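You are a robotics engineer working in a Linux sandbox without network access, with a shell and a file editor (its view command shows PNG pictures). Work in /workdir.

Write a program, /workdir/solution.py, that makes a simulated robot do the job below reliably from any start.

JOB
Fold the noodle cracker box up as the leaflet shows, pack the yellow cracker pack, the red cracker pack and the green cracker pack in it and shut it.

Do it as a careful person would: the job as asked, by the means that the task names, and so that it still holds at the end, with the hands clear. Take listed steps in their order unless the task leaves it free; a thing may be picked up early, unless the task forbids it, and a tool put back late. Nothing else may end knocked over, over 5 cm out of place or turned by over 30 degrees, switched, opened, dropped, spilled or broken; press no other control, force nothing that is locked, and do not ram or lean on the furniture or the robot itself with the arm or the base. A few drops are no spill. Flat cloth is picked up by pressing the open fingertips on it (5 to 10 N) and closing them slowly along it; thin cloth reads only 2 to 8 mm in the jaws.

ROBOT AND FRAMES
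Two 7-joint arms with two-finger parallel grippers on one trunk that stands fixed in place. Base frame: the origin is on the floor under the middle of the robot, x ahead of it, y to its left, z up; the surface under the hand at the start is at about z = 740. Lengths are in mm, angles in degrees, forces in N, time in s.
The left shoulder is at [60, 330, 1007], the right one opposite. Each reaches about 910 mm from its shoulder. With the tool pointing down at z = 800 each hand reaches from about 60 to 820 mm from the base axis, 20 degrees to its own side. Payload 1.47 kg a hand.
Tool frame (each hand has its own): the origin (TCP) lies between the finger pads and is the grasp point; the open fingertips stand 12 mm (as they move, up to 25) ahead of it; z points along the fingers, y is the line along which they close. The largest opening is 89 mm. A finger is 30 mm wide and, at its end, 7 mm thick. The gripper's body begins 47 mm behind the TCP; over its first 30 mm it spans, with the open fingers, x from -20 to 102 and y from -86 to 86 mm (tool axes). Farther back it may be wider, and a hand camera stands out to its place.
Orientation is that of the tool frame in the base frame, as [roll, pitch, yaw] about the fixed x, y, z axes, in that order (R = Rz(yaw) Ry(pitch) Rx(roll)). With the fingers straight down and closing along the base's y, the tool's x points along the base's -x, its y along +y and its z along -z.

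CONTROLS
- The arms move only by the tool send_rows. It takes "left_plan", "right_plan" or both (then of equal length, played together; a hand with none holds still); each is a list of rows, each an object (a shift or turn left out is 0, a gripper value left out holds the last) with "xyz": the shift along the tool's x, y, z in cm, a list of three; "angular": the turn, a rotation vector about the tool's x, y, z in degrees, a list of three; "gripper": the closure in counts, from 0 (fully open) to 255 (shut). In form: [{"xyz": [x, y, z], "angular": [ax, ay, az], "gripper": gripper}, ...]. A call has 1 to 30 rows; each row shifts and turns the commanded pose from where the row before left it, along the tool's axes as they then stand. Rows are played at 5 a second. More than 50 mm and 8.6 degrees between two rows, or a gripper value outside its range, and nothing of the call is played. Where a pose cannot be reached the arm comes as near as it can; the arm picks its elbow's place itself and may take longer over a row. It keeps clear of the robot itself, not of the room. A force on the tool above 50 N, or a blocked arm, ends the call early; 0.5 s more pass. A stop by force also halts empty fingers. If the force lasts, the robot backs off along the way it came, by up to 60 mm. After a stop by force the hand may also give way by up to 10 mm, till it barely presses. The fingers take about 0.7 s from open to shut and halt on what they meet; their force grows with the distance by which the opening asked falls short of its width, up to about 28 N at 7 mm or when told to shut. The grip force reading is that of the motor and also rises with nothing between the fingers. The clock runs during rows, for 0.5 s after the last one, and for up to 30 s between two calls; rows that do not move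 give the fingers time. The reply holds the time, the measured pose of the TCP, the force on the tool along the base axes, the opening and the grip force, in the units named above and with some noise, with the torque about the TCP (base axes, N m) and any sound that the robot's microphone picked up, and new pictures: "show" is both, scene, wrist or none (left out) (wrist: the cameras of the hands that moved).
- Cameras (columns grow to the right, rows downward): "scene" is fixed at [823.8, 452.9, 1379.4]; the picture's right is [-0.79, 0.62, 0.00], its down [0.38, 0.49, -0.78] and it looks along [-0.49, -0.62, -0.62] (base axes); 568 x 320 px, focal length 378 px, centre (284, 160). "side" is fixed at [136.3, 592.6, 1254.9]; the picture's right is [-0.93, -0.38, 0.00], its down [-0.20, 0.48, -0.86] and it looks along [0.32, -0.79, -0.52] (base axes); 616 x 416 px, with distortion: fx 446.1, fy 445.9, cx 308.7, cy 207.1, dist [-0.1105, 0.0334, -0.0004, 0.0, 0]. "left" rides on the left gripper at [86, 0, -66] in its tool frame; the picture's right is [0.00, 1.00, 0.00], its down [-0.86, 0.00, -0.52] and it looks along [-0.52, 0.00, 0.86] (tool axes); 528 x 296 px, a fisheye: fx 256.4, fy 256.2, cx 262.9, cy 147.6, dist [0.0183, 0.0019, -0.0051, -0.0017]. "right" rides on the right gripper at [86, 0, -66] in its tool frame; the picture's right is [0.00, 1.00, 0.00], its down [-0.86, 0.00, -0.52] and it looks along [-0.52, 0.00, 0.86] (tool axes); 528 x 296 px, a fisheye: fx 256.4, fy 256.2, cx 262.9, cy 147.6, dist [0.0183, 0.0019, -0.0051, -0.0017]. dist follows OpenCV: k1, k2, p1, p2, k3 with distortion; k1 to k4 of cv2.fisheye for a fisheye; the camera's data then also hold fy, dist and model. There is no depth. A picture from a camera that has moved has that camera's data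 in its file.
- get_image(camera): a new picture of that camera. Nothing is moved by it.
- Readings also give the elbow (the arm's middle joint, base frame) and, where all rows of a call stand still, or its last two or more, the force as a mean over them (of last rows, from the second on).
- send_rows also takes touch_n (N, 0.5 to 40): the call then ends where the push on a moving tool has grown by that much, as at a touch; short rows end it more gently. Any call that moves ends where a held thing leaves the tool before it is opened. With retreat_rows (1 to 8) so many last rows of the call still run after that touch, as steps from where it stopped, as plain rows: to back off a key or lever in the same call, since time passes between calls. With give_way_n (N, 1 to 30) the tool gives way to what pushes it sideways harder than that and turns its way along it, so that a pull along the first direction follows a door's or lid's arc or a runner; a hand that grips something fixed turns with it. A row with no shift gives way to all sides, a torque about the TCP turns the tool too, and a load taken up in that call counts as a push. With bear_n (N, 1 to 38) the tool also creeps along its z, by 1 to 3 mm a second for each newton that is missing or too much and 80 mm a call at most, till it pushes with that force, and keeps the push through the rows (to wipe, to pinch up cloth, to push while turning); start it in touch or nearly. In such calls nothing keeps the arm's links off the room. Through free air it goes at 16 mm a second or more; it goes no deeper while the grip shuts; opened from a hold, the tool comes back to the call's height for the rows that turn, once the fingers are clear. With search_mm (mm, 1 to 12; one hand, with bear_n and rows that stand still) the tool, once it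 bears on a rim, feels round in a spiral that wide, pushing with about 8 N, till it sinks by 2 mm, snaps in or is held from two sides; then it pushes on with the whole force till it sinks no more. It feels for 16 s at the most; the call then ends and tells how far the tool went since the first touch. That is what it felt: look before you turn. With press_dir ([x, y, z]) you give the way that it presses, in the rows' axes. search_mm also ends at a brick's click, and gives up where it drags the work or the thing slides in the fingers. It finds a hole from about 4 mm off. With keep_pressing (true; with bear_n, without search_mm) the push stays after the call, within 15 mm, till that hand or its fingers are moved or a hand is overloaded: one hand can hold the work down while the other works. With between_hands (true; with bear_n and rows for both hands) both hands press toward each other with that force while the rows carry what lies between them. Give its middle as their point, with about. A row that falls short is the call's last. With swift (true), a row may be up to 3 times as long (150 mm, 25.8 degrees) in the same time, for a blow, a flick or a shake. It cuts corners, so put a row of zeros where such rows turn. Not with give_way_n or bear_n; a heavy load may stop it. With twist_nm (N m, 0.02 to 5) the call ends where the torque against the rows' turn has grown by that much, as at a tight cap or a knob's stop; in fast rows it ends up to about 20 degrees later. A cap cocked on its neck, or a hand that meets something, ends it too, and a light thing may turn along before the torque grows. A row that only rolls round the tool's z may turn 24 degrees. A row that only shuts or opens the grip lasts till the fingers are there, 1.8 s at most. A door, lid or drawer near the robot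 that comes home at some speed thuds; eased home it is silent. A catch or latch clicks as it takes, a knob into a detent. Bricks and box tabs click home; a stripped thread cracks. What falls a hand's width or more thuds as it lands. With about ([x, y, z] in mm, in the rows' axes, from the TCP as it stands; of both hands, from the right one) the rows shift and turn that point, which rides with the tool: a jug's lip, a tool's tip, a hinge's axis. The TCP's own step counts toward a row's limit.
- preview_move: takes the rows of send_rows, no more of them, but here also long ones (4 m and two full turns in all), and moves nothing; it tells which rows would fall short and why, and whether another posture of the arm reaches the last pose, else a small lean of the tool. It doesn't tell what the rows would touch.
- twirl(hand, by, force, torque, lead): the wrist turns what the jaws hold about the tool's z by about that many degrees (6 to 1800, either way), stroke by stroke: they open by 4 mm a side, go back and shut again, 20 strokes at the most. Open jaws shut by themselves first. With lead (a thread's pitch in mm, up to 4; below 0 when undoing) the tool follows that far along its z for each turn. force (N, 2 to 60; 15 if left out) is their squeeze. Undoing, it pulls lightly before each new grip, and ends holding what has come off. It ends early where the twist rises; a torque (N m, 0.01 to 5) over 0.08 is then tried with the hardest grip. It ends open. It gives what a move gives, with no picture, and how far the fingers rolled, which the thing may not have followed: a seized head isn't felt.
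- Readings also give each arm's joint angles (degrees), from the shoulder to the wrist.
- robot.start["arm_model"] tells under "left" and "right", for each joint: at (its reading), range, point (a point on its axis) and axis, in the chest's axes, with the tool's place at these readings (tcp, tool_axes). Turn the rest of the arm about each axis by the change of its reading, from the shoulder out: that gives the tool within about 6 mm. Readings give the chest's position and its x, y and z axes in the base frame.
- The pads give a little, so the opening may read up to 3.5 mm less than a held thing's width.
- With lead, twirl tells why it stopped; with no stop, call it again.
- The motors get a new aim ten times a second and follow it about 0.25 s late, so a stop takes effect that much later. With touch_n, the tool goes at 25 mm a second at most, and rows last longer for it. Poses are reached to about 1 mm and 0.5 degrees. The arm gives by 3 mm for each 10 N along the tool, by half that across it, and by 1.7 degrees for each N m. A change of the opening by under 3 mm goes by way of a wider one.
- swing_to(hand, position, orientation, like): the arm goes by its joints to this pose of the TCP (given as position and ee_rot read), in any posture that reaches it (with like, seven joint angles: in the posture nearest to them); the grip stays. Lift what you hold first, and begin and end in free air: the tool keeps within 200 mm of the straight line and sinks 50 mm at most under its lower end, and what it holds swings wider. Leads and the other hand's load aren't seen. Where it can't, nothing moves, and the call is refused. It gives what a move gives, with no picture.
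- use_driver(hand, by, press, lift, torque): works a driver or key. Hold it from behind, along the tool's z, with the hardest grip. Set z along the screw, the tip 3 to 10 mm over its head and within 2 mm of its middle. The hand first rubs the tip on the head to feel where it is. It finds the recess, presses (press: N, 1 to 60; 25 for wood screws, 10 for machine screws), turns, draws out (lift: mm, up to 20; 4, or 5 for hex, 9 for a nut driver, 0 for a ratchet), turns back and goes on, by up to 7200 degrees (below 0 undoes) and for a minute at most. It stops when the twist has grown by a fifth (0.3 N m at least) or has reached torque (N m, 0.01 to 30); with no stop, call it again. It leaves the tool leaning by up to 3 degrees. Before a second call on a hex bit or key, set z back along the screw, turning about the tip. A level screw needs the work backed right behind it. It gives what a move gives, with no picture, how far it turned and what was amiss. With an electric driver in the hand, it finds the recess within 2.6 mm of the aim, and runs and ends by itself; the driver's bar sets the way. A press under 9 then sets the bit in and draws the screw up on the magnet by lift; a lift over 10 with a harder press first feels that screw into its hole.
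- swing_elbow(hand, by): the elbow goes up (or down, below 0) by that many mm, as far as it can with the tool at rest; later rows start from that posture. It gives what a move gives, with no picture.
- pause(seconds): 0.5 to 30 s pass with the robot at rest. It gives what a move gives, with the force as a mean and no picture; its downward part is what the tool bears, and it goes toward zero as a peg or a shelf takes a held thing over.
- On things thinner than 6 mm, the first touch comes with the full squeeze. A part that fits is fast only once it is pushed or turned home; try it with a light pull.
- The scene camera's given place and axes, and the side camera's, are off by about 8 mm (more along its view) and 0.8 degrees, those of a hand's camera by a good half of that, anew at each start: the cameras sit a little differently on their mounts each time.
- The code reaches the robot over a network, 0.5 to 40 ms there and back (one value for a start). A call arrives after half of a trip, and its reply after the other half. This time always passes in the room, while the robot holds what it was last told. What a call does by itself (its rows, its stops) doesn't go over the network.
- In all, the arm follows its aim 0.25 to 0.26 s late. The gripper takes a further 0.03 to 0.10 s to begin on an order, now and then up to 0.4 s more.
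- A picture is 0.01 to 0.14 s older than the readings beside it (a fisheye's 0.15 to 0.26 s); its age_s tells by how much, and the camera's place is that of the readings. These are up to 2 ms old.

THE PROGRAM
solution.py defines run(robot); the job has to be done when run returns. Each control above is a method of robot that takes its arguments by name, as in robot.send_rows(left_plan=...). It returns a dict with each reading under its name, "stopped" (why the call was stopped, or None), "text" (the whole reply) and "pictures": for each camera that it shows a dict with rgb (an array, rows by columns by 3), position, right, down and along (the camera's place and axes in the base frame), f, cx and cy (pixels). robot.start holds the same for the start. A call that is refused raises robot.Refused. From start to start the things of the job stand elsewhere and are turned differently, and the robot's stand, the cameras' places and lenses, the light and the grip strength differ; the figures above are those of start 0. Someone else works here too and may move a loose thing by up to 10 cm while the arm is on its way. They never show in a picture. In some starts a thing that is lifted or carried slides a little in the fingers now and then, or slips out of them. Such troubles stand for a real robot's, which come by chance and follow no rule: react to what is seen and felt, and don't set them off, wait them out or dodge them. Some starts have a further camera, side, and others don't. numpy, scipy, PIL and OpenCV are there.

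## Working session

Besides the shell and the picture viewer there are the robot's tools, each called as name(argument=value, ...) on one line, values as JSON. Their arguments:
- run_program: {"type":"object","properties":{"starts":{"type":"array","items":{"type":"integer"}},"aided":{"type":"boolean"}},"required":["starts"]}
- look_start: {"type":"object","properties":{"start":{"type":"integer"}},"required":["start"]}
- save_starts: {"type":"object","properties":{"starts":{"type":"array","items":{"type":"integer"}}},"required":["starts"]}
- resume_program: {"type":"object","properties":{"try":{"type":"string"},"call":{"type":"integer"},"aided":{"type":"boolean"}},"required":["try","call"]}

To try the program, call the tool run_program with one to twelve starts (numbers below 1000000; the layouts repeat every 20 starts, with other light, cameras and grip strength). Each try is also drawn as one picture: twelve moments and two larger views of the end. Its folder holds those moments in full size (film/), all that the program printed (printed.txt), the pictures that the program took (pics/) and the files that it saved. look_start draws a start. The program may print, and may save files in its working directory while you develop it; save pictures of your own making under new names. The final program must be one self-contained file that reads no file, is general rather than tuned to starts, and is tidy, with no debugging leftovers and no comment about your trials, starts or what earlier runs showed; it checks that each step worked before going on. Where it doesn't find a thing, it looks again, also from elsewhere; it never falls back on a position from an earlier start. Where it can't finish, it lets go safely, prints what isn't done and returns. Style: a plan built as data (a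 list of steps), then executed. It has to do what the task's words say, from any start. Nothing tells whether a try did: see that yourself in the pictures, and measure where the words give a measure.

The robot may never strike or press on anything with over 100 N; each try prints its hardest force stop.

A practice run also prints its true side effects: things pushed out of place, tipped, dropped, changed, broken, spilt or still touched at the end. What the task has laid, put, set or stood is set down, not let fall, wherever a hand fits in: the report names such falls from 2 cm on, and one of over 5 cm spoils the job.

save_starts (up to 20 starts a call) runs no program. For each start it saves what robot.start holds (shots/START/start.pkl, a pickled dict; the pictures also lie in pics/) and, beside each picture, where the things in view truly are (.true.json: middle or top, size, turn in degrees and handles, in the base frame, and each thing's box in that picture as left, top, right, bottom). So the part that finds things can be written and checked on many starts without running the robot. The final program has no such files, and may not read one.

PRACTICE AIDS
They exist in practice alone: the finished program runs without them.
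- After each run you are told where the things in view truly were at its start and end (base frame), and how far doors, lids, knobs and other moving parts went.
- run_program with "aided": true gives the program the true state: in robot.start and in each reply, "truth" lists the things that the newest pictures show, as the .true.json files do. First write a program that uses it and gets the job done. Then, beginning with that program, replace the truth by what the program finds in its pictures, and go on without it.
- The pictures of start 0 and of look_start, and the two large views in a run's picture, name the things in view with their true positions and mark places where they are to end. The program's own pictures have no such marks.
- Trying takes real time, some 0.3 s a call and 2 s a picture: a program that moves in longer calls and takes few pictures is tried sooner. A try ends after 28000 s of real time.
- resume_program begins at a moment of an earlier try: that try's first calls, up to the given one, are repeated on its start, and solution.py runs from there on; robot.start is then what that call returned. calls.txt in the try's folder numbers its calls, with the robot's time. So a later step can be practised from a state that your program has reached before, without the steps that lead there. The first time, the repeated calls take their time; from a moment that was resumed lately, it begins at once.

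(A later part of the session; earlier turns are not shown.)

```bash
cd /workdir; d=$(ls -d runs/* | tail -1); cat $d/log.txt
```

```text
  1 push75     R[-82.6  10.2  36.9] F[-5.2  0.1  3.8] w71 box[0. 0. 1.]-0/0 RS=71
  2 off        R[-117.9   11.6   33.2] F[-0.7 -0.4  0.3] w70 box[0. 0. 1.]-0/0 RS=38
  3 push90     R[-69.7   9.7  36.3] F[-4.6  1.2  2.3] w71 box[0. 0. 1.]-0/0 RS=86
  4 off        R[-119.6    9.5   34.2] F[-0.9  1.1  0. ] w70 box[0. 0. 1.]-0/0 RS=43
  5 push105    R[-58.2   9.3  44.5] F[-4.2  0.1 -1.7] w70 box[0. 0. 1.]-0/0 RS=102
  6 off        R[-120.5   10.8   34.8] F[-0.7  0.3 -0.8] w70 box[0. 0. 1.]-0/0 RS=51
  7 push120    R[-48.1   9.6  42.5] F[-4.1  0.3 -0.5] w71 box[0. 0. 1.]-0/0 RS=116
  8 off        R[-118.9    9.7   34.7] F[ 0.2  0.1 -0.3] w70 box[0. 0. 1.]-0/0 RS=58
  9 push135    R[-42.5   9.3  35.2] F[-10.6  -0.9   1.1] w70 box[0. 0. 1.]-0/0 RS=128
 10 off        R[-118.4    9.4   35.8] F[-0.2  0.3  0.5] w70 box[0. 0. 1.]-0/0 RS=65
 11 push150    R[-38.8   9.7  28.8] F[-19.7  -2.4   8.2] w71 box[ 1.  -0.1  1. ]1/0 RS=137 RFE=-5 RBE=-5
 12 off        R[-119.1   10.3   35.4] F[0.9 0.4 0.5] w70 box[ 1.  -0.1  1. ]1/0 RS=71 RFE=-1 RBE=-1
 13 push165    R[-36.2  10.5  20.1] F[-19.8  -3.4  12.9] w74 box[1.1 0.9 1. ]0/0 RS=147 RFE=-29 RBE=-29
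 14 off        R[-118.5   10.5   36. ] F[-0.2  0.1  0.8] w70 box[1.1 0.9 1. ]0/0 RS=79 RFE=-10 RBE=-10
 15 later      box[1.1 0.9 1. ]0/0 RS=79 RFE=-10 RBE=-10
 16 later      L[51.  57.8  2.3] F[ 3.6  2.1 26.1] w0 R[-118.4   10.3   35.8] F[ 0.1  0.  -0. ] w70 box[1.1 0.9 1. ]0/0 RS=79 RFE=-10 RBE=-10
```

```bash
cd /workdir && cat dev/base.py && ls dev runs | head -80
```

```text
import numpy as np, cv2, json, pickle, os
from scipy.spatial.transform import Rotation as Rot
np.set_printoptions(suppress=True, precision=1, linewidth=200)
HANDS=('left','right')
def V(*a): return np.array(a,float)
def unit(v): v=np.asarray(v,float); return v/np.linalg.norm(v)
def Rrpy(r): return Rot.from_euler('xyz', r, degrees=True).as_matrix()
def rpy(R): return [float(v) for v in Rot.from_matrix(R).as_euler('xyz', degrees=True)]
def rot(axis, deg): return Rot.from_rotvec(unit(axis)*np.radians(deg)).as_matrix()
def RZ(d): return rot([0,0,1],d)
def rv(R): return Rot.from_matrix(R).as_rotvec()
def Rv(v): return Rot.from_rotvec(v).as_matrix()
def sin(d): return np.sin(np.radians(d))
def cos(d): return np.cos(np.radians(d))
FLIP=np.diag([1.,-1,-1])   # fingers down, camera toward +x
def ori(cam, lean=(0,0)):
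    """camera azimuth; lean = direction*degrees in which the hand's body leans"""
    return Rv(np.radians([-lean[1],lean[0],0]))@RZ(cam)@FLIP
def split(R):
    u=-R[:,2]; h=np.hypot(u[0],u[1]); a=np.degrees(np.arctan2(h,u[2]))
    lean=u[:2]/max(h,1e-9)*a
    x=Rv(np.radians([-lean[1],lean[0],0])).T@R[:,0]
    return np.degrees(np.arctan2(x[1],x[0])),lean
def tipz(w): return 24.6-54.4+np.sqrt(55**2-(w/2-8.5)**2)
def counts(w): return int(np.clip(round((88.7-w)/0.348),0,255))
LOG=open('log.txt','a')
def say(*a): print(*a,file=LOG,flush=True)
SH={'left':V(60,330),'right':V(60,-330)}
NAMES=['right side','left side','right front ear','left front ear','front wall','wall top','inner wall','right back ear','left back ear','back wall','lid','right lid wing','left lid wing','lid flap']
SHORT=['RS','LS','RFE','LFE','FW','WT','IW','RBE','LBE','BW','LID','RW','LW','FL']
KNOWN=('stopped','text','clock','chest position','chest axes','truth','pictures','arm_model','taken')
class Kin:
    def __init__(s,m,chest):
        s.at=V(*m['at']); s.pt=np.array(m['point'])+chest; s.ax=np.array(m['axis']); s.rng=np.array(m['range'])
        s.tcp=V(*m['tcp'])+chest; s.R=np.array(m['tool_axes']).T
    def fk(s,q):
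        R=np.eye(3); t=np.zeros(3); pts=[]; axs=[]
        for p,a,d in zip(s.pt,s.ax,q-s.at):
            pts.append(R@p+t); axs.append(R@a); Q=rot(a,d); t=t+R@(p-Q@p); R=R@Q
        return R@s.tcp+t,R@s.R,np.array(pts),np.array(axs)
    def ik(s,p,R,j3=0,q=None):
        if q is None:
            q=V(0,10,j3,110,0,70,0); d=(p-R[:,2]*247-s.pt[0]); q[0]=np.degrees(np.arctan2(d[1],d[0]))*np.sign(s.ax[0][2])-j3
            R0=s.fk(q)[1]; q[6]=((split(R)[0]-split(R0)[0]+180)%360-180)*np.sign(s.ax[6][2])
        q=q.copy()
        for i in range(60):
            t,Rq,pts,axs=s.fk(q); e=np.r_[p-t,rv(R@Rq.T)*300]
            if np.linalg.norm(e)<0.05: break
            J=np.hstack([np.cross(axs,t-pts),axs*300]).T; J[:,2]=0
            dq=np.degrees(J.T@np.linalg.solve(J@J.T+100*np.eye(6),e)); q+=dq*min(1,15/abs(dq).max())
            q[6]=(q[6]+180)%360-180; q[:6]=np.clip(q[:6],s.rng[:6,0],s.rng[:6,1])
        return q,float(np.linalg.norm(e))
class Bot:
    def __init__(s, robot):
        s.r=robot; s.n=0; s.both=False; s.truth={}; s.pics=[]; s.hist=[]
        s.o=V(0,0,740); s.B=np.eye(3); s.w={}
        s.take(robot.start)
        st=robot.start if 'arm_model' in robot.start else pickle.load(open('/workdir/shots/2/start.pkl','rb'))
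        s.kin={h:Kin(st['arm_model'][h],V(*st['chest position'])) for h in HANDS}
        s.cp={h:s.p[h].copy() for h in HANDS}; s.cR={h:s.R[h].copy() for h in HANDS}
        s.cw={h:s.w[h] for h in HANDS}
    def take(s, rep):
        for t in rep.get('truth',[]): s.truth[t['name'].replace('noodle cracker ','').replace('box ','')]=t
        s.fresh={t['name'].replace('noodle cracker ','').replace('box ','') for t in rep.get('truth',[])}
        if 'left_position' not in rep: return
        s.last=rep
        s.p={h:V(*rep[h+'_position']) for h in HANDS}
        s.R={h:Rrpy(rep[h+'_ee_rot']) for h in HANDS}
        s.w={h:rep[h+'_grip_width'] for h in HANDS}
        s.F={h:V(*rep.get(h+'_mean force',rep[h+'_wrist_force'])) for h in HANDS}
    def frame(s,x,y,a): s.o=V(x,y,740); s.B=RZ(a)
    def true_frame(s):
        t=s.truth['box']; s.frame(t['centre'][0],t['centre'][1],(t['yaw']%360)-180)
    def tip(s,h): return s.B.T@(s.p[h]+s.R[h][:,2]*tipz(s.w[h])-s.o)
    def ctip(s,h): return s.B.T@(s.cp[h]+s.cR[h][:,2]*tipz(s.cw[h])-s.o)
    def ang(s,n): return s.truth.get(n,{}).get('now')
    def show(s,tag,hands=HANDS):
        t=s.truth.get('box'); line=f"{s.n:3d} {tag:10s}"
        for h in hands: line+=f" {h[0].upper()}{s.tip(h)} F{s.B.T@s.F[h]} w{s.w[h]:.0f}"
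        if t: line+=f" box{s.B.T@(V(*t['centre'])-s.o)}{(t['yaw']%360)-180-np.degrees(rv(s.B)[2]):.0f}/{t['tilt']}"
        line+=' '+' '.join(f"{k}{'=' if n in s.fresh else '?'}{s.ang(n):.0f}" for n,k in zip(NAMES,SHORT) if abs(s.ang(n) or 0)>0.6)
        if s.last.get('stopped'): line+=' STOP:'+s.last['stopped'][11:45]
        for k in s.last:
            if k not in KNOWN and k.split('_')[0] not in HANDS and 'allow' not in k and 'stop' not in k: line+=f' {k}:{s.last[k]}'
        say(line)
    def call(s,name,**kw):
        rep=getattr(s.r,name)(**kw); s.n+=1; s.take(rep); s.hist.append({k:v for k,v in rep.items() if k!='pictures'}); return rep
    def pic(s,cam):
        rep=s.call('get_image',camera=cam); p=rep['pictures'][cam]; s.pics.append(dict(p,n=s.n,cam=cam,truth=rep.get('truth'))); return p
    def wait(s,t=0.5): return s.call('pause',seconds=t)
    def world(s,way):
        """way: tip (box frame), R (box frame), width"""
        t,R,w=way; R=s.B@R
        return s.o+s.B@V(*t)-R[:,2]*tipz(w),R,w
    def cur(s,h): return (s.ctip(h),s.B.T@s.cR[h],s.cw[h])
    def azim(s,h,p,R):
        c,lean=split(R); d=(p-R[:,2]*247)[:2]-SH[h]; d=np.degrees(np.arctan2(d[1],d[0]))
        return (c-d+180)%360-180+d,lean
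    def swing(s,h,way,j3=0):
        p,R,w=s.world(way); q,err=s.kin[h].ik(p,R,j3)
        if abs(w-s.cw[h])>1: s.call('send_rows',**{h+'_plan':[{'gripper':counts(w) if w>0 else 255}]}); s.cw[h]=w
        s.call('swing_to',hand=h,position=[float(v) for v in p],orientation=rpy(R),like=[float(v) for v in q])
        s.cp[h],s.cR[h]=p,R; s.show('swing',(h,)); say('    q',V(*s.last[h+'_joint angles']),'want',q,round(err,1))
    def dense(s,h,ways,step,astep):
        out=[]; p0,R0,w0=s.cp[h],s.cR[h],s.cw[h]
        for way in ways:
            p1,R1,w1=s.world(way)
            big=np.linalg.norm(rv(R0.T@R1))>0.9
            c0,l0=s.azim(h,p0,R0); c1,l1=s.azim(h,p1,R1)
            if not big: c1=c0+(c1-c0+180)%360-180
            a=abs(c1-c0)+np.linalg.norm(l1-l0) if big else np.degrees(np.linalg.norm(rv(R0.T@R1)))*1.05
            n=max(1,int(np.ceil(max(np.linalg.norm(p1-p0)/step,a/astep)-1e-6)))
            t0=p0+R0[:,2]*tipz(w0); t1=p1+R1[:,2]*tipz(w1)
            seg=[]
            for i in range(1,n+1):
                u=i/n; R=ori(c0+(c1-c0)*u,l0+(l1-l0)*u); w=w0+(w1-w0)*u
                seg.append((t0+(t1-t0)*u-R[:,2]*tipz(w),R,w))
            out.append(seg); p0,R0,w0=p1,R1,w1
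        return out
    def go(s,tag='',left=None,right=None,step=40,astep=8,settle=0,sync=False,**kw):
        plans={h:w for h,w in (('left',left),('right',right)) if w is not None}
        poses={h:sum(s.dense(h,w,step,astep),[]) for h,w in plans.items()}
        n=max(len(p) for p in poses.values())+settle
        for h in poses: poses[h]+=[poses[h][-1]]*(n-len(poses[h]))
        for k in range(0,n,30):
            args={}
            for h in poses:
                p0,R0,w0=s.cp[h],s.cR[h],s.cw[h]; rows=[]
                for p,R,w in poses[h][k:k+30]:
                    row={'xyz':[float(v) for v in R0.T@(p-p0)/10],'angular':[float(v) for v in np.degrees(rv(R0.T@R))]}
                    if abs(w-w0)>1e-6: row['gripper']=counts(w) if w>0 else 255
                    rows.append(row); p0,R0,w0=p,R,w
                args[h+'_plan']=rows
            rep=s.call('send_rows',**args,**kw)
            for h in poses:
                s.cp[h],s.cR[h],s.cw[h]=poses[h][k:k+30][-1]
                if rep['stopped']: s.cp[h],s.cR[h]=s.p[h].copy(),s.R[h].copy()
            if rep['stopped']: break
        if sync:
            for h in poses: s.cp[h],s.cR[h]=s.p[h].copy(),s.R[h].copy()
        if tag: s.show(tag,tuple(poses) if not s.both else HANDS)
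        return rep
    def at(s,tag,**kw):
        s.go('',settle=1,sync=True,**kw); s.go(tag,**{h:kw[h][-1:] for h in HANDS if h in kw})
    def hold(s,h,pt,R,N=15,w=0):
        s.at('',**{h:[(V(*pt)+V(0,0,5),R,w)]})
        s.call('send_rows',**{h+'_plan':[{}]*3},bear_n=N,keep_pressing=True)
        s.cp[h],s.cR[h]=s.p[h].copy(),s.R[h].copy(); s.show('hold',(h,))
    def save(s): pickle.dump({'pics':s.pics,'hist':s.hist},open('log.pkl','wb'))
def pad(pt,R,w,toward):
    """way whose finger with its pad facing `toward` has its tip's pad edge at pt"""
    y=R[:,1]*np.sign(R[:,1]@V(*toward)); return (V(*pt)+y*w/2,R,w)
def run(robot):
    b=Bot(robot)
    try: main(b)
    finally: b.save()
dev:
base.py
cam.py
e1.py
e2.py
e3.py
e4.py
view.py

runs:
002_start2
003_start2
004_start2
005_start2
006_start2
007_start2
008_start2
009_start2
010_start2
011_start2
012_start2
013_start2
014_start2
```

```bash
cd /workdir && cat dev/e3.py && cat dev/view.py && cat dev/cam.py && ls shots/2/pics && cat shots/2/pics/000_scene.true.json | head -150
```

```text
def main(b):
    b.true_frame()
    R=ori(-90,(-3,0)); W=70
    P=lambda x,z:[pad((x,10,z),R,W,(1,0,0))]
    for th in (75,90,105,120,135,150,165):
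        b.true_frame()
        a=b.ang('right side'); r=47
        ways=P(-106-r*cos(a),r*sin(a)-8) if a<55 else P(-115-r*cos(min(a,90)),30)
        for t in range(int(a),56,8): ways+=P(-102-r*cos(t),r*sin(t)-8)
        if th<=90: ways+=P(-102.5-48.3*cos(th),32)
        else: ways+=P(-100,32)+P(-101.5-40*cos(th),1.5+40*sin(th)+1.5)
        b.go(f'push{th}',right=ways,step=8,settle=2)
        b.go('off',right=P(-105,35)+P(-155,30),step=20)
    b.wait(5); b.show('later',())
    b.wait(10); b.show('later')
    b.pic('right')
import pickle,cv2,numpy as np,sys,glob
d=sorted(glob.glob('/workdir/runs/*'))[-1] if sys.argv[1]=='-' else glob.glob('/workdir/runs/'+sys.argv[1]+'*')[0]
P=pickle.load(open(d+'/log.pkl','rb'))['pics']
idx=[int(a) for a in sys.argv[3:]] or range(len(P)); sc=float(sys.argv[2])
ims=[]
for i in idx:
    im=cv2.resize(P[i]['rgb'],(int(528*sc),int(296*sc)),interpolation=cv2.INTER_CUBIC)
    if P[i]['cam'] in('left','right'): im=im[::-1,::-1].copy()
    cv2.putText(im,f"{i}:{P[i]['n']}{P[i]['cam']}",(5,15),0,0.5,(255,0,255),1); ims.append(im)
k=2 if sc>1.1 else 3
k=min(k,len(ims))
while len(ims)%k: ims.append(ims[0]*0)
cv2.imwrite('/workdir/pics/v.png',np.vstack([np.hstack(ims[i:i+k]) for i in range(0,len(ims),k)])[...,::-1])
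import numpy as np, cv2
def project(pic, P):
    P=np.asarray(P,float); d=P-np.asarray(pic['position'])
    x=d@np.asarray(pic['right']); y=d@np.asarray(pic['down']); z=d@np.asarray(pic['along'])
    f=pic['f']; fy=pic.get('fy',f); m=pic.get('model'); k=pic.get('dist')
    if m=='fisheye':
        r=np.hypot(x,y)+1e-9; t=np.arctan2(r,z); t2=t*t
        td=t*(1+t2*(k[0]+t2*(k[1]+t2*(k[2]+t2*k[3]))))
        td=np.where(t>1.35,10,td)
        a=x/r*td; b=y/r*td
    else:
        z=np.where(z>1,z,1e-3); a=x/z; b=y/z
        if m=='radial':
            r2=a*a+b*b; s=1+r2*(k[0]+r2*(k[1]+r2*k[4]))
            a,b=a*s+2*k[2]*a*b+k[3]*(r2+2*a*a), b*s+k[2]*(r2+2*b*b)+2*k[3]*a*b
    return np.stack([f*a+pic['cx'],fy*b+pic['cy']],-1)
def ortho(pic,o,ex,ey,xr,yr,res):
    xs=np.arange(xr[0],xr[1],res); ys=np.arange(yr[0],yr[1],res)
    P=np.asarray(o,float)+xs[None,:,None]*np.asarray(ex)+ys[:,None,None]*np.asarray(ey)
    uv=project(pic,P).astype(np.float32)
    return cv2.remap(np.ascontiguousarray(pic['rgb']),uv[...,0]-0.0,uv[...,1]-0.0,cv2.INTER_CUBIC)
000_left.json
000_left.png
000_left.true.json
000_right.json
000_right.png
000_right.true.json
000_scene.json
000_scene.png
000_scene.true.json
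000_side.json
000_side.png
000_side.true.json
{"time_s": 0.0, "things": [{"name": "noodle cracker box", "centre": [431.0, -72.0, 741.0], "size": [203.0, 173.0, 3.0], "yaw": -174.0, "tilt": 0, "foot_top_z": [740.0, 743.0], "box": [253, 120, 359, 201]}, {"name": "yellow cracker pack", "centre": [332.0, 180.0, 750.0], "size": [125.0, 52.0, 20.0], "yaw": -6.0, "tilt": 0, "foot_top_z": [740.0, 760.0], "box": [230, 214, 282, 271]}, {"name": "noodle cracker box inside", "top": [431.0, -73.0, 743.0], "size": [176.0, 136.0], "yaw": -174.0}, {"name": "red cracker pack", "centre": [356.0, 298.0, 750.0], "size": [125.0, 52.0, 20.0], "yaw": -158.0, "tilt": 0, "foot_top_z": [740.0, 760.0], "box": [171, 246, 237, 294]}, {"name": "green cracker pack", "centre": [537.0, 257.0, 750.0], "size": [125.0, 52.0, 20.0], "yaw": 62.0, "tilt": 0, "foot_top_z": [740.0, 760.0], "box": [142, 188, 200, 221]}, {"name": "noodle cracker box back wall", "centre": [443.0, -182.0, 741.0], "moves": "turns", "axis": [-0.99, -0.11, 0.0], "pivot": [440.0, -158.0, 741.0], "now": -0.0, "shut_open": [90.0, 0.0], "box": [296, 111, 369, 157]}, {"name": "noodle cracker box left side", "centre": [556.0, -58.0, 741.0], "moves": "turns", "axis": [0.11, -0.99, 0.0], "pivot": [532.0, -61.0, 741.0], "now": 0.0, "shut_open": [90.0, 0.0], "box": [239, 113, 295, 157]}, {"name": "noodle cracker box left back ear", "centre": [567.0, -168.0, 741.0], "handles": [[560.0, -189.0, 741.0]], "moves": "turns", "axis": [-0.99, -0.11, 0.0], "pivot": [565.0, -141.0, 741.0], "now": 0.0, "shut_open": [90.0, 0.0], "box": [283, 104, 307, 120]}, {"name": "noodle cracker box right side", "centre": [306.0, -85.0, 741.0], "moves": "turns", "axis": [-0.11, 0.99, 0.0], "pivot": [330.0, -83.0, 741.0], "now": 0.0, "shut_open": [90.0, 0.0], "box": [317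, 158, 374, 211]}, {"name": "noodle cracker box right back ear", "centre": [318.0, -195.0, 741.0], "handles": [[324.0, -215.0, 741.0]], "moves": "turns", "axis": [-0.99, -0.11, 0.0], "pivot": [314.0, -168.0, 741.0], "now": 0.0, "shut_open": [90.0, 0.0], "box": [359, 146, 382, 167]}, {"name": "noodle cracker box front wall", "centre": [419.0, 38.0, 741.0], "moves": "turns", "axis": [0.99, 0.11, 0.0], "pivot": [421.0, 14.0, 741.0], "now": -0.0, "shut_open": [90.0, 0.0], "box": [238, 157, 316, 215]}, {"name": "bamboo slat", "centre": [405.0, 392.0, 756.0], "size": [200.0, 24.0, 8.0], "yaw": 0.0, "tilt": 0, "foot_top_z": [752.0, 760.0], "box": [121, 245, 168, 298]}, {"name": "noodle cracker box lid", "centre": [454.0, -287.0, 741.0], "moves": "turns", "axis": [-0.99, -0.11, 0.0], "pivot": [445.0, -206.0, 741.0], "now": 0.0, "shut_open": [90.0, 0.0], "box": [308, 82, 401, 145]}, {"name": "bamboo slat", "centre": [405.0, 446.0, 756.0], "size": [200.0, 24.0, 8.0], "yaw": 0.0, "tilt": 0, "foot_top_z": [752.0, 760.0], "box": [103, 269, 141, 314]}, {"name": "noodle cracker box wall top", "centre": [416.0, 66.0, 741.0], "moves": "turns", "axis": [0.99, 0.11, 0.0], "pivot": [416.0, 62.0, 741.0], "now": -0.0, "shut_open": [90.0, 0.0], "box": [238, 169, 302, 215]}, {"name": "box leaflet", "centre": [712.0, -77.0, 873.0], "size": [420.0, 193.0, 265.0], "yaw": -93.0, "tilt": 0, "foot_top_z": [740.0, 1005.0], "box": [135, 0, 314, 157]}]}
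```

View /workdir/shots/2/pics/000_scene.png

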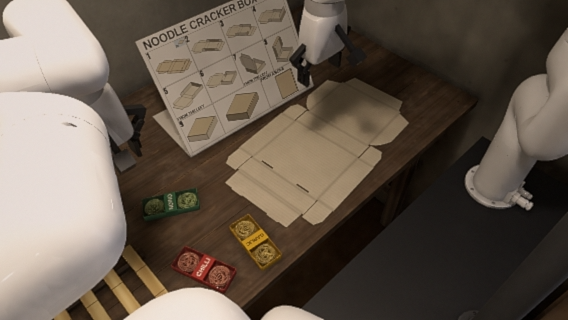

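```bash
cd /workdir && ls pics start0 start0/pics runs/014_start2 runs/014_start2/* | head -100; cat runs/014_start2/log.txt; cat runs/012_start2/log.txt
```

```text
runs/014_start2/calls.txt
runs/014_start2/film.png
runs/014_start2/log.pkl
runs/014_start2/log.txt
runs/014_start2/printed.txt
runs/014_start2/solution.py

pics:
all_left.png
all_right.png
all_scene.png
all_side.png
leaf1.png
o1.png
v.png

runs/014_start2:
calls.txt
film
film.png
log.pkl
log.txt
pics
printed.txt
solution.py

runs/014_start2/film:
00_131s.png
01_140s.png
02_140s.png
03_149s.png
04_149s.png
05_158s.png
06_158s.png
07_171s.png
08_171s.png
09_182s.png
10_182s.png
11_182s.png

runs/014_start2/pics:
124_right.json
124_right.png

start0:
pics

start0/pics:
000_left.json
000_left.png
000_right.json
000_right.png
000_scene.json
000_scene.png
000_side.json
000_side.png
  1 push75     R[-82.6  10.2  36.9] F[-5.2  0.1  3.8] w71 box[0. 0. 1.]-0/0 RS=71
  2 off        R[-117.9   11.6   33.2] F[-0.7 -0.4  0.3] w70 box[0. 0. 1.]-0/0 RS=38
  3 push90     R[-69.7   9.7  36.3] F[-4.6  1.2  2.3] w71 box[0. 0. 1.]-0/0 RS=86
  4 off        R[-119.6    9.5   34.2] F[-0.9  1.1  0. ] w70 box[0. 0. 1.]-0/0 RS=43
  5 push105    R[-58.2   9.3  44.5] F[-4.2  0.1 -1.7] w70 box[0. 0. 1.]-0/0 RS=102
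  6 off        R[-120.5   10.8   34.8] F[-0.7  0.3 -0.8] w70 box[0. 0. 1.]-0/0 RS=51
  7 push120    R[-48.1   9.6  42.5] F[-4.1  0.3 -0.5] w71 box[0. 0. 1.]-0/0 RS=116
  8 off        R[-118.9    9.7   34.7] F[ 0.2  0.1 -0.3] w70 box[0. 0. 1.]-0/0 RS=58
  9 push135    R[-42.5   9.3  35.2] F[-10.6  -0.9   1.1] w70 box[0. 0. 1.]-0/0 RS=128
 10 off        R[-118.4    9.4   35.8] F[-0.2  0.3  0.5] w70 box[0. 0. 1.]-0/0 RS=65
 11 push150    R[-38.8   9.7  28.8] F[-19.7  -2.4   8.2] w71 box[ 1.  -0.1  1. ]1/0 RS=137 RFE=-5 RBE=-5
 12 off        R[-119.1   10.3   35.4] F[0.9 0.4 0.5] w70 box[ 1.  -0.1  1. ]1/0 RS=71 RFE=-1 RBE=-1
 13 push165    R[-36.2  10.5  20.1] F[-19.8  -3.4  12.9] w74 box[1.1 0.9 1. ]0/0 RS=147 RFE=-29 RBE=-29
 14 off        R[-118.5   10.5   36. ] F[-0.2  0.1  0.8] w70 box[1.1 0.9 1. ]0/0 RS=79 RFE=-10 RBE=-10
 15 later      box[1.1 0.9 1. ]0/0 RS=79 RFE=-10 RBE=-10
 16 later      L[51.  57.8  2.3] F[ 3.6  2.1 26.1] w0 R[-118.4   10.3   35.8] F[ 0.1  0.  -0. ] w70 box[1.1 0.9 1. ]0/0 RS=79 RFE=-10 RBE=-10
  2 swing      L[ -0.  249.8 299.9] F[-0.4 -0.1  0.2] w0 box[0. 0. 1.]-0/0 
    q [ 26.3 -19.9  -1.9 120.9  -0.6  78.9  30.5] want [ 24.  -19.7   0.  120.7   0.   79.   30. ] 0.0
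  4 swing      R[-100.6  -69.9  380.4] F[-0.9 -0.1  0.5] w0 box[0. 0. 1.]-0/0 
    q [ 30.6 -26.5   1.4 113.    0.6  93.3  26.1] want [ 32.6 -26.2   0.  112.7  -0.   93.5  26.6] 0.0
  9 hold       L[51.  57.1  2.6] F[-2.8  3.  10.5] w0 box[ 0.9 -1.1  1. ]-0/0 
--- back
 15 table      R[-157.5   10.6   -0. ] F[ 0.2  0.6 -1. ] w0 box[ 1.9 -1.2  1. ]-0/0  STOP:row 8 (right hand): the force on t
 16 near       R[-154.7   10.7    0.1] F[-0.1  0.  -0.6] w0 box[ 1.9 -1.2  1. ]-0/0 
 17 near       R[-149.3   11.4    2.4] F[-4.9 -0.7  8.8] w0 box[ 1.9 -1.2  1. ]-0/0 RS=-0 RFE=0 RBE=0
 18 arc1.5     R[-147.5   10.8    2.9] F[-1.   1.   2.5] w0 box[ 1.9 -1.2  1. ]-0/0 RFE=0 RBE=0
 19 arc3       R[-147.4   10.8    2.9] F[-0.6  1.4  2.7] w0 box[ 1.9 -1.2  1. ]-0/0 RFE=0 RBE=0
 20 arc5       R[-147.2   10.     4.1] F[-0.  -0.1 -0.1] w0 box[ 1.9 -1.2  1. ]-0/0 RFE=0 RBE=0
 21 arc8       R[-147.2    9.3    6.4] F[ 0.1 -0.2  0. ] w0 box[ 1.9 -1.2  1. ]-0/0 RFE=0 RBE=0
 22 arc14      R[-146.4   10.2   10.2] F[ 0.2 -0.  -0.1] w0 box[ 1.8 -2.2  1. ]-0/0 RFE=0 RBE=0
 23 arc25      R[-143.4   10.8   19.7] F[ 0.1 -0.1  0.2] w0 box[ 1.8 -2.2  1. ]-0/0 RFE=0 RBE=0
--- back
 28 table      R[-156.2   10.7   -0. ] F[ 0.8 -0.4  0.1] w0 box[ 1.8 -2.2  1. ]-0/0 RFE=0 RBE=0 STOP:row 7 (right hand): the force on t
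 29 near       R[-152.5    9.9    1.7] F[-1.1  0.3  3.7] w0 box[ 1.8 -2.2  1. ]-0/0 RFE=0 RBE=0
 30 near       R[-147.5   11.1    2.4] F[-5.5 -0.9  9.2] w0 box[ 1.8 -2.2  1. ]-0/0 RS=-0 RFE=0 RBE=0
 31 arc1.5     R[-146.5   11.2    2.6] F[-3.6 -0.1  6.6] w0 box[ 1.8 -2.2  1. ]-0/0 RS=-0 RFE=0 RBE=0
 32 arc3       R[-146.2   11.1    2.7] F[-1.6  0.6  3.1] w0 box[ 1.8 -2.2  1. ]-0/0 RFE=0 RBE=0
 33 arc5       R[-145.5   10.     4.2] F[ 0.1 -0.1 -0.1] w0 box[ 1.8 -2.2  1. ]-0/0 RFE=0 RBE=0
 34 arc8       R[-145.2    9.4    6. ] F[-0.  -0.4  0.2] w0 box[ 1.8 -2.2  1. ]-0/0 RFE=0 RBE=0
 35 arc14      R[-144.4   10.2   11.2] F[-0.  -0.   0.2] w0 box[ 1.8 -2.2  1. ]-0/0 RFE=0 RBE=0
 36 arc25      R[-141.     9.9   20.4] F[0.1 0.1 0.1] w0 box[ 1.8 -2.2  1. ]-0/0 RFE=0 RBE=0
--- back
 41 table      R[-157.6   10.4    0.2] F[ 0.  -0.5  0.3] w0 box[ 2.8 -2.3  1. ]-0/0 RFE=0 RBE=0 STOP:row 9 (right hand): the force on t
 42 near       R[-152.    10.     0.2] F[-2.2 -0.8  4.4] w0 box[ 2.8 -2.3  1. ]-0/0 RFE=0 RBE=0
 43 near       R[-148.1   10.6    2.2] F[-7.3 -1.2 12.9] w0 box[ 2.8 -2.3  1. ]-0/0 RS=-0 RFE=0 RBE=0
 44 arc1.5     R[-146.    10.5    2.4] F[-4.5  0.7  8.2] w0 box[ 2.8 -2.3  1. ]-0/0 RS=-0 RFE=0 RBE=0
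 45 arc3       R[-145.2   10.1    2.7] F[-1.2  0.4  3.6] w0 box[ 2.8 -2.3  1. ]-0/0 RFE=0 RBE=0
 46 arc5       R[-144.8    9.3    3.1] F[0.  0.1 0.5] w0 box[ 2.8 -2.3  1. ]-0/0 RFE=0 RBE=0
 47 arc8       R[-145.     9.6    6.2] F[0.3 0.  0.3] w0 box[ 2.8 -2.3  1. ]-0/0 RFE=0 RBE=0
 48 arc14      R[-144.     9.4   11.2] F[-0.1 -0.   0.1] w0 box[ 2.8 -2.3  1. ]-0/0 RFE=0 RBE=0
 49 arc25      R[-140.8    9.    18.8] F[ 0.   0.3 -0.2] w0 box[ 2.8 -2.3  1. ]-0/0 RFE=0 RBE=0
--- side
 54 table      R[-162.3   10.1    0.8] F[ 0.7  0.1 -0.2] w0 box[ 2.8 -2.3  1. ]-0/0 RFE=0 RBE=0 STOP:row 7 (right hand): the force on t
 55 near       R[-161.7    9.3    0.6] F[-4.1  0.1  3.3] w0 box[ 2.8 -2.3  1. ]-0/0 RFE=0 RBE=0
 56 near       R[-159.8    8.6    0.3] F[-14.3  -0.7   9.8] w0 box[ 4.8 -2.5  1. ]-0/0 RS=-0 RFE=0 RBE=0
 57 arc1.5     R[-159.2    8.4    0.6] F[-11.9  -1.    6.9] w0 box[ 4.8 -2.5  1. ]-0/0 RFE=0 RBE=0
 58 arc3       R[-159.     8.     0.4] F[-9.5 -0.2  0.7] w0 box[ 5.7 -3.6  1. ]-0/0 RFE=0 RBE=0
 59 arc5       R[-158.7    7.9    0.9] F[-8.5 -0.6 -0.5] w0 box[ 5.7 -3.6  1. ]-0/0 RS=1 RFE=0 RBE=0
 60 arc8       R[-158.3    7.7    3.6] F[-6.2 -1.3 -1. ] w0 box[ 5.7 -3.6  1. ]-0/0 RS=4 RFE=0 RBE=0
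 61 arc14      R[-157.3    7.1    8.6] F[-6.9 -0.9 -2.4] w0 box[ 5.7 -3.6  1. ]1/0 RS=10 RFE=0 RBE=0
 62 arc25      R[-148.8   10.4   20.1] F[-0.1 -0.1 -0.1] w0 box[ 6.6 -3.7  1. ]1/0 RFE=0 FW=0 RBE=0
--- pad
 67 table      R[-109.9    9.7    2.1] F[0.1 0.2 0.5] w70 box[ 6.6 -3.7  1. ]1/0 RFE=0 FW=0 RBE=0 STOP:row 6 (right hand): the force on t
 68 near       R[-107.7   10.2    2.4] F[-3.7  1.3  1.4] w71 box[ 6.6 -3.7  1. ]1/0 RS=0 RFE=0 FW=0 RBE=0
 69 near       R[-106.4   10.     1.7] F[-13.3  -0.6   5.9] w72 box[ 6.6 -3.7  1. ]1/0 RFE=0 FW=0 RBE=0
 70 arc1.5     R[-106.3    9.7    1.8] F[-13.2  -0.4   4.1] w72 box[ 7.6 -3.8  1. ]1/0 RFE=0 FW=0 RBE=0
 71 arc3       R[-106.1    9.5    1.7] F[-13.2  -0.1   3.1] w72 box[ 7.6 -3.8  1. ]1/0 RFE=0 FW=0 RBE=0
 72 arc5       R[-106.     8.6    1.9] F[-1.3 -2.8  1.7] w71 box[ 8.6 -3.9  1. ]1/0 RS=1 RFE=0 FW=0 RBE=0 STOP:row 3 (right hand): the held thing
 73 arc8       R[-104.6    8.3    6.6] F[-9.5 -1.2 -1.4] w72 box[ 8.6 -3.9  1. ]1/0 RS=7 RFE=0 FW=0 RBE=0
 74 arc14      R[-103.7    7.9   10. ] F[-10.2  -1.6  -2.1] w72 box[ 8.5 -4.9  1. ]1/0 RS=11 RFE=0 FW=0 RBE=0
 75 arc25      R[-100.8    8.    18.7] F[-11.2  -3.2  -0.9] w72 box[ 8.5 -4.9  1. ]1/0 RS=22 RFE=0 FW=0 RBE=0
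 76 arc35      L[58.1 54.3  2.6] F[ 2.9  1.3 24.2] w0 R[-96.    8.2  27.4] F[-11.4  -2.5   1.8] w73 box[ 9.5 -5.   1. ]1/0 RS=34 RFE=0 FW=0 RBE=0
 77 arc45      L[58.1 54.3  2.6] F[ 3.4  1.4 24.4] w0 R[-90.3   8.6  34.8] F[-10.3  -2.8   3.8] w73 box[ 9.5 -5.   1. ]1/0 RS=45 RFE=0 FW=0 RBE=0
 78 arc55      L[58.2 54.3  2.6] F[ 3.3  1.1 24.4] w0 R[-82.1   8.7  41.1] F[-8.5 -3.4  4.7] w72 box[ 9.5 -5.   1. ]1/0 RS=57 RFE=0 FW=0 RBE=0
 79 back       R[-122.2   10.2   29.3] F[-0.2 -0.  -0.3] w70 box[ 9.5 -5.   1. ]1/0 RS=26 RFE=0 FW=0 RBE=0
 83 push       R[-142.   -22.5   13.2] F[-0.4  0.2 -0.5] w0 box[15.6 -4.7  1. ]2/0 RS=26 LS=0 RFE=0 LFE=0 FW=0 RBE=0 RW=0 STOP:row 10 (left hand): the force on t stops so far:1, the hardest at 50 N
 84 off        R[-164.6  -21.1   30.1] F[-0.1  0.2 -0.3] w0 box[17.6 -4.9  2. ]2/0 RS=27 LS=0 RFE=0 LFE=0 FW=0 RBE=0 RW=0 stops so far:1, the hardest at 50 N
 85 later      box[17.6 -4.9  2. ]2/0 RS=27 LS=0 RFE=0 LFE=0 FW=0 RBE=0 RW=0 stops so far:1, the hardest at 50 N
 87 push       R[-100.   -19.5   30.2] F[0.  0.  0.1] w0 box[23.6 -5.5  1. ]1/0 RS=26 LS=0 RFE=0 LFE=0 FW=0 RBE=0 RW=0 stops so far:1, the hardest at 50 N
 88 off        R[-164.1  -19.9   31.3] F[0.  0.  0.2] w0 box[23.6 -5.5  1. ]1/0 RS=26 LS=0 RFE=0 LFE=0 FW=0 RBE=0 RW=0 stops so far:1, the hardest at 50 N
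 89 later      box[23.6 -5.5  1. ]1/0 RS=26 LS=0 RFE=0 LFE=0 FW=0 RBE=0 RW=0 stops so far:1, the hardest at 50 N
 91 push       R[-88.8 -19.9  30.4] F[-0.1  0.  -0.1] w0 box[23.6 -5.5  1. ]1/0 RS=26 LS=0 RFE=0 LFE=0 FW=0 RBE=0 RW=0 stops so far:1, the hardest at 50 N
 92 off        R[-163.6  -20.1   30.4] F[-0.1 -0.  -0.1] w0 box[23.6 -5.5  1. ]1/0 RS=26 LS=0 RFE=0 LFE=0 FW=0 RBE=0 RW=0 stops so far:1, the hardest at 50 N
 93 later      box[23.6 -5.5  1. ]1/0 RS=26 LS=0 RFE=0 LFE=0 FW=0 RBE=0 RW=0 stops so far:1, the hardest at 50 N
 95 push       R[-80.4 -19.9  25.5] F[-0.2  0.2  0.4] w0 box[23.6 -5.5  1. ]1/0 RS=26 LS=0 RFE=0 LFE=0 FW=0 RBE=0 stops so far:1, the hardest at 50 N
 96 off        R[-165.4  -21.1   31.5] F[-0.3 -0.  -0.1] w0 box[23.6 -5.5  1. ]1/0 RS=26 LS=0 RFE=0 LFE=0 FW=0 RBE=0 stops so far:1, the hardest at 50 N
 97 later      box[23.6 -5.5  1. ]1/0 RS=26 LS=0 RFE=0 LFE=0 FW=0 RBE=0 stops so far:1, the hardest at 50 N
 99 push       R[-70.5 -20.3  17.7] F[0.5 0.  0. ] w0 box[23.6 -5.5  1. ]-0/0 RS=26 LS=0 RFE=0 LFE=0 FW=0 RBE=0 stops so far:1, the hardest at 50 N
100 off        R[-165.3  -20.7   30. ] F[ 0.2 -0.2 -0. ] w0 box[24.5 -5.6  1. ]-0/0 RS=26 LS=0 RFE=0 LFE=0 FW=0 RBE=0 stops so far:1, the hardest at 50 N
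101 later      box[24.5 -5.6  1. ]-0/0 RS=26 LS=0 RFE=0 LFE=0 RBE=0 stops so far:1, the hardest at 50 N
```

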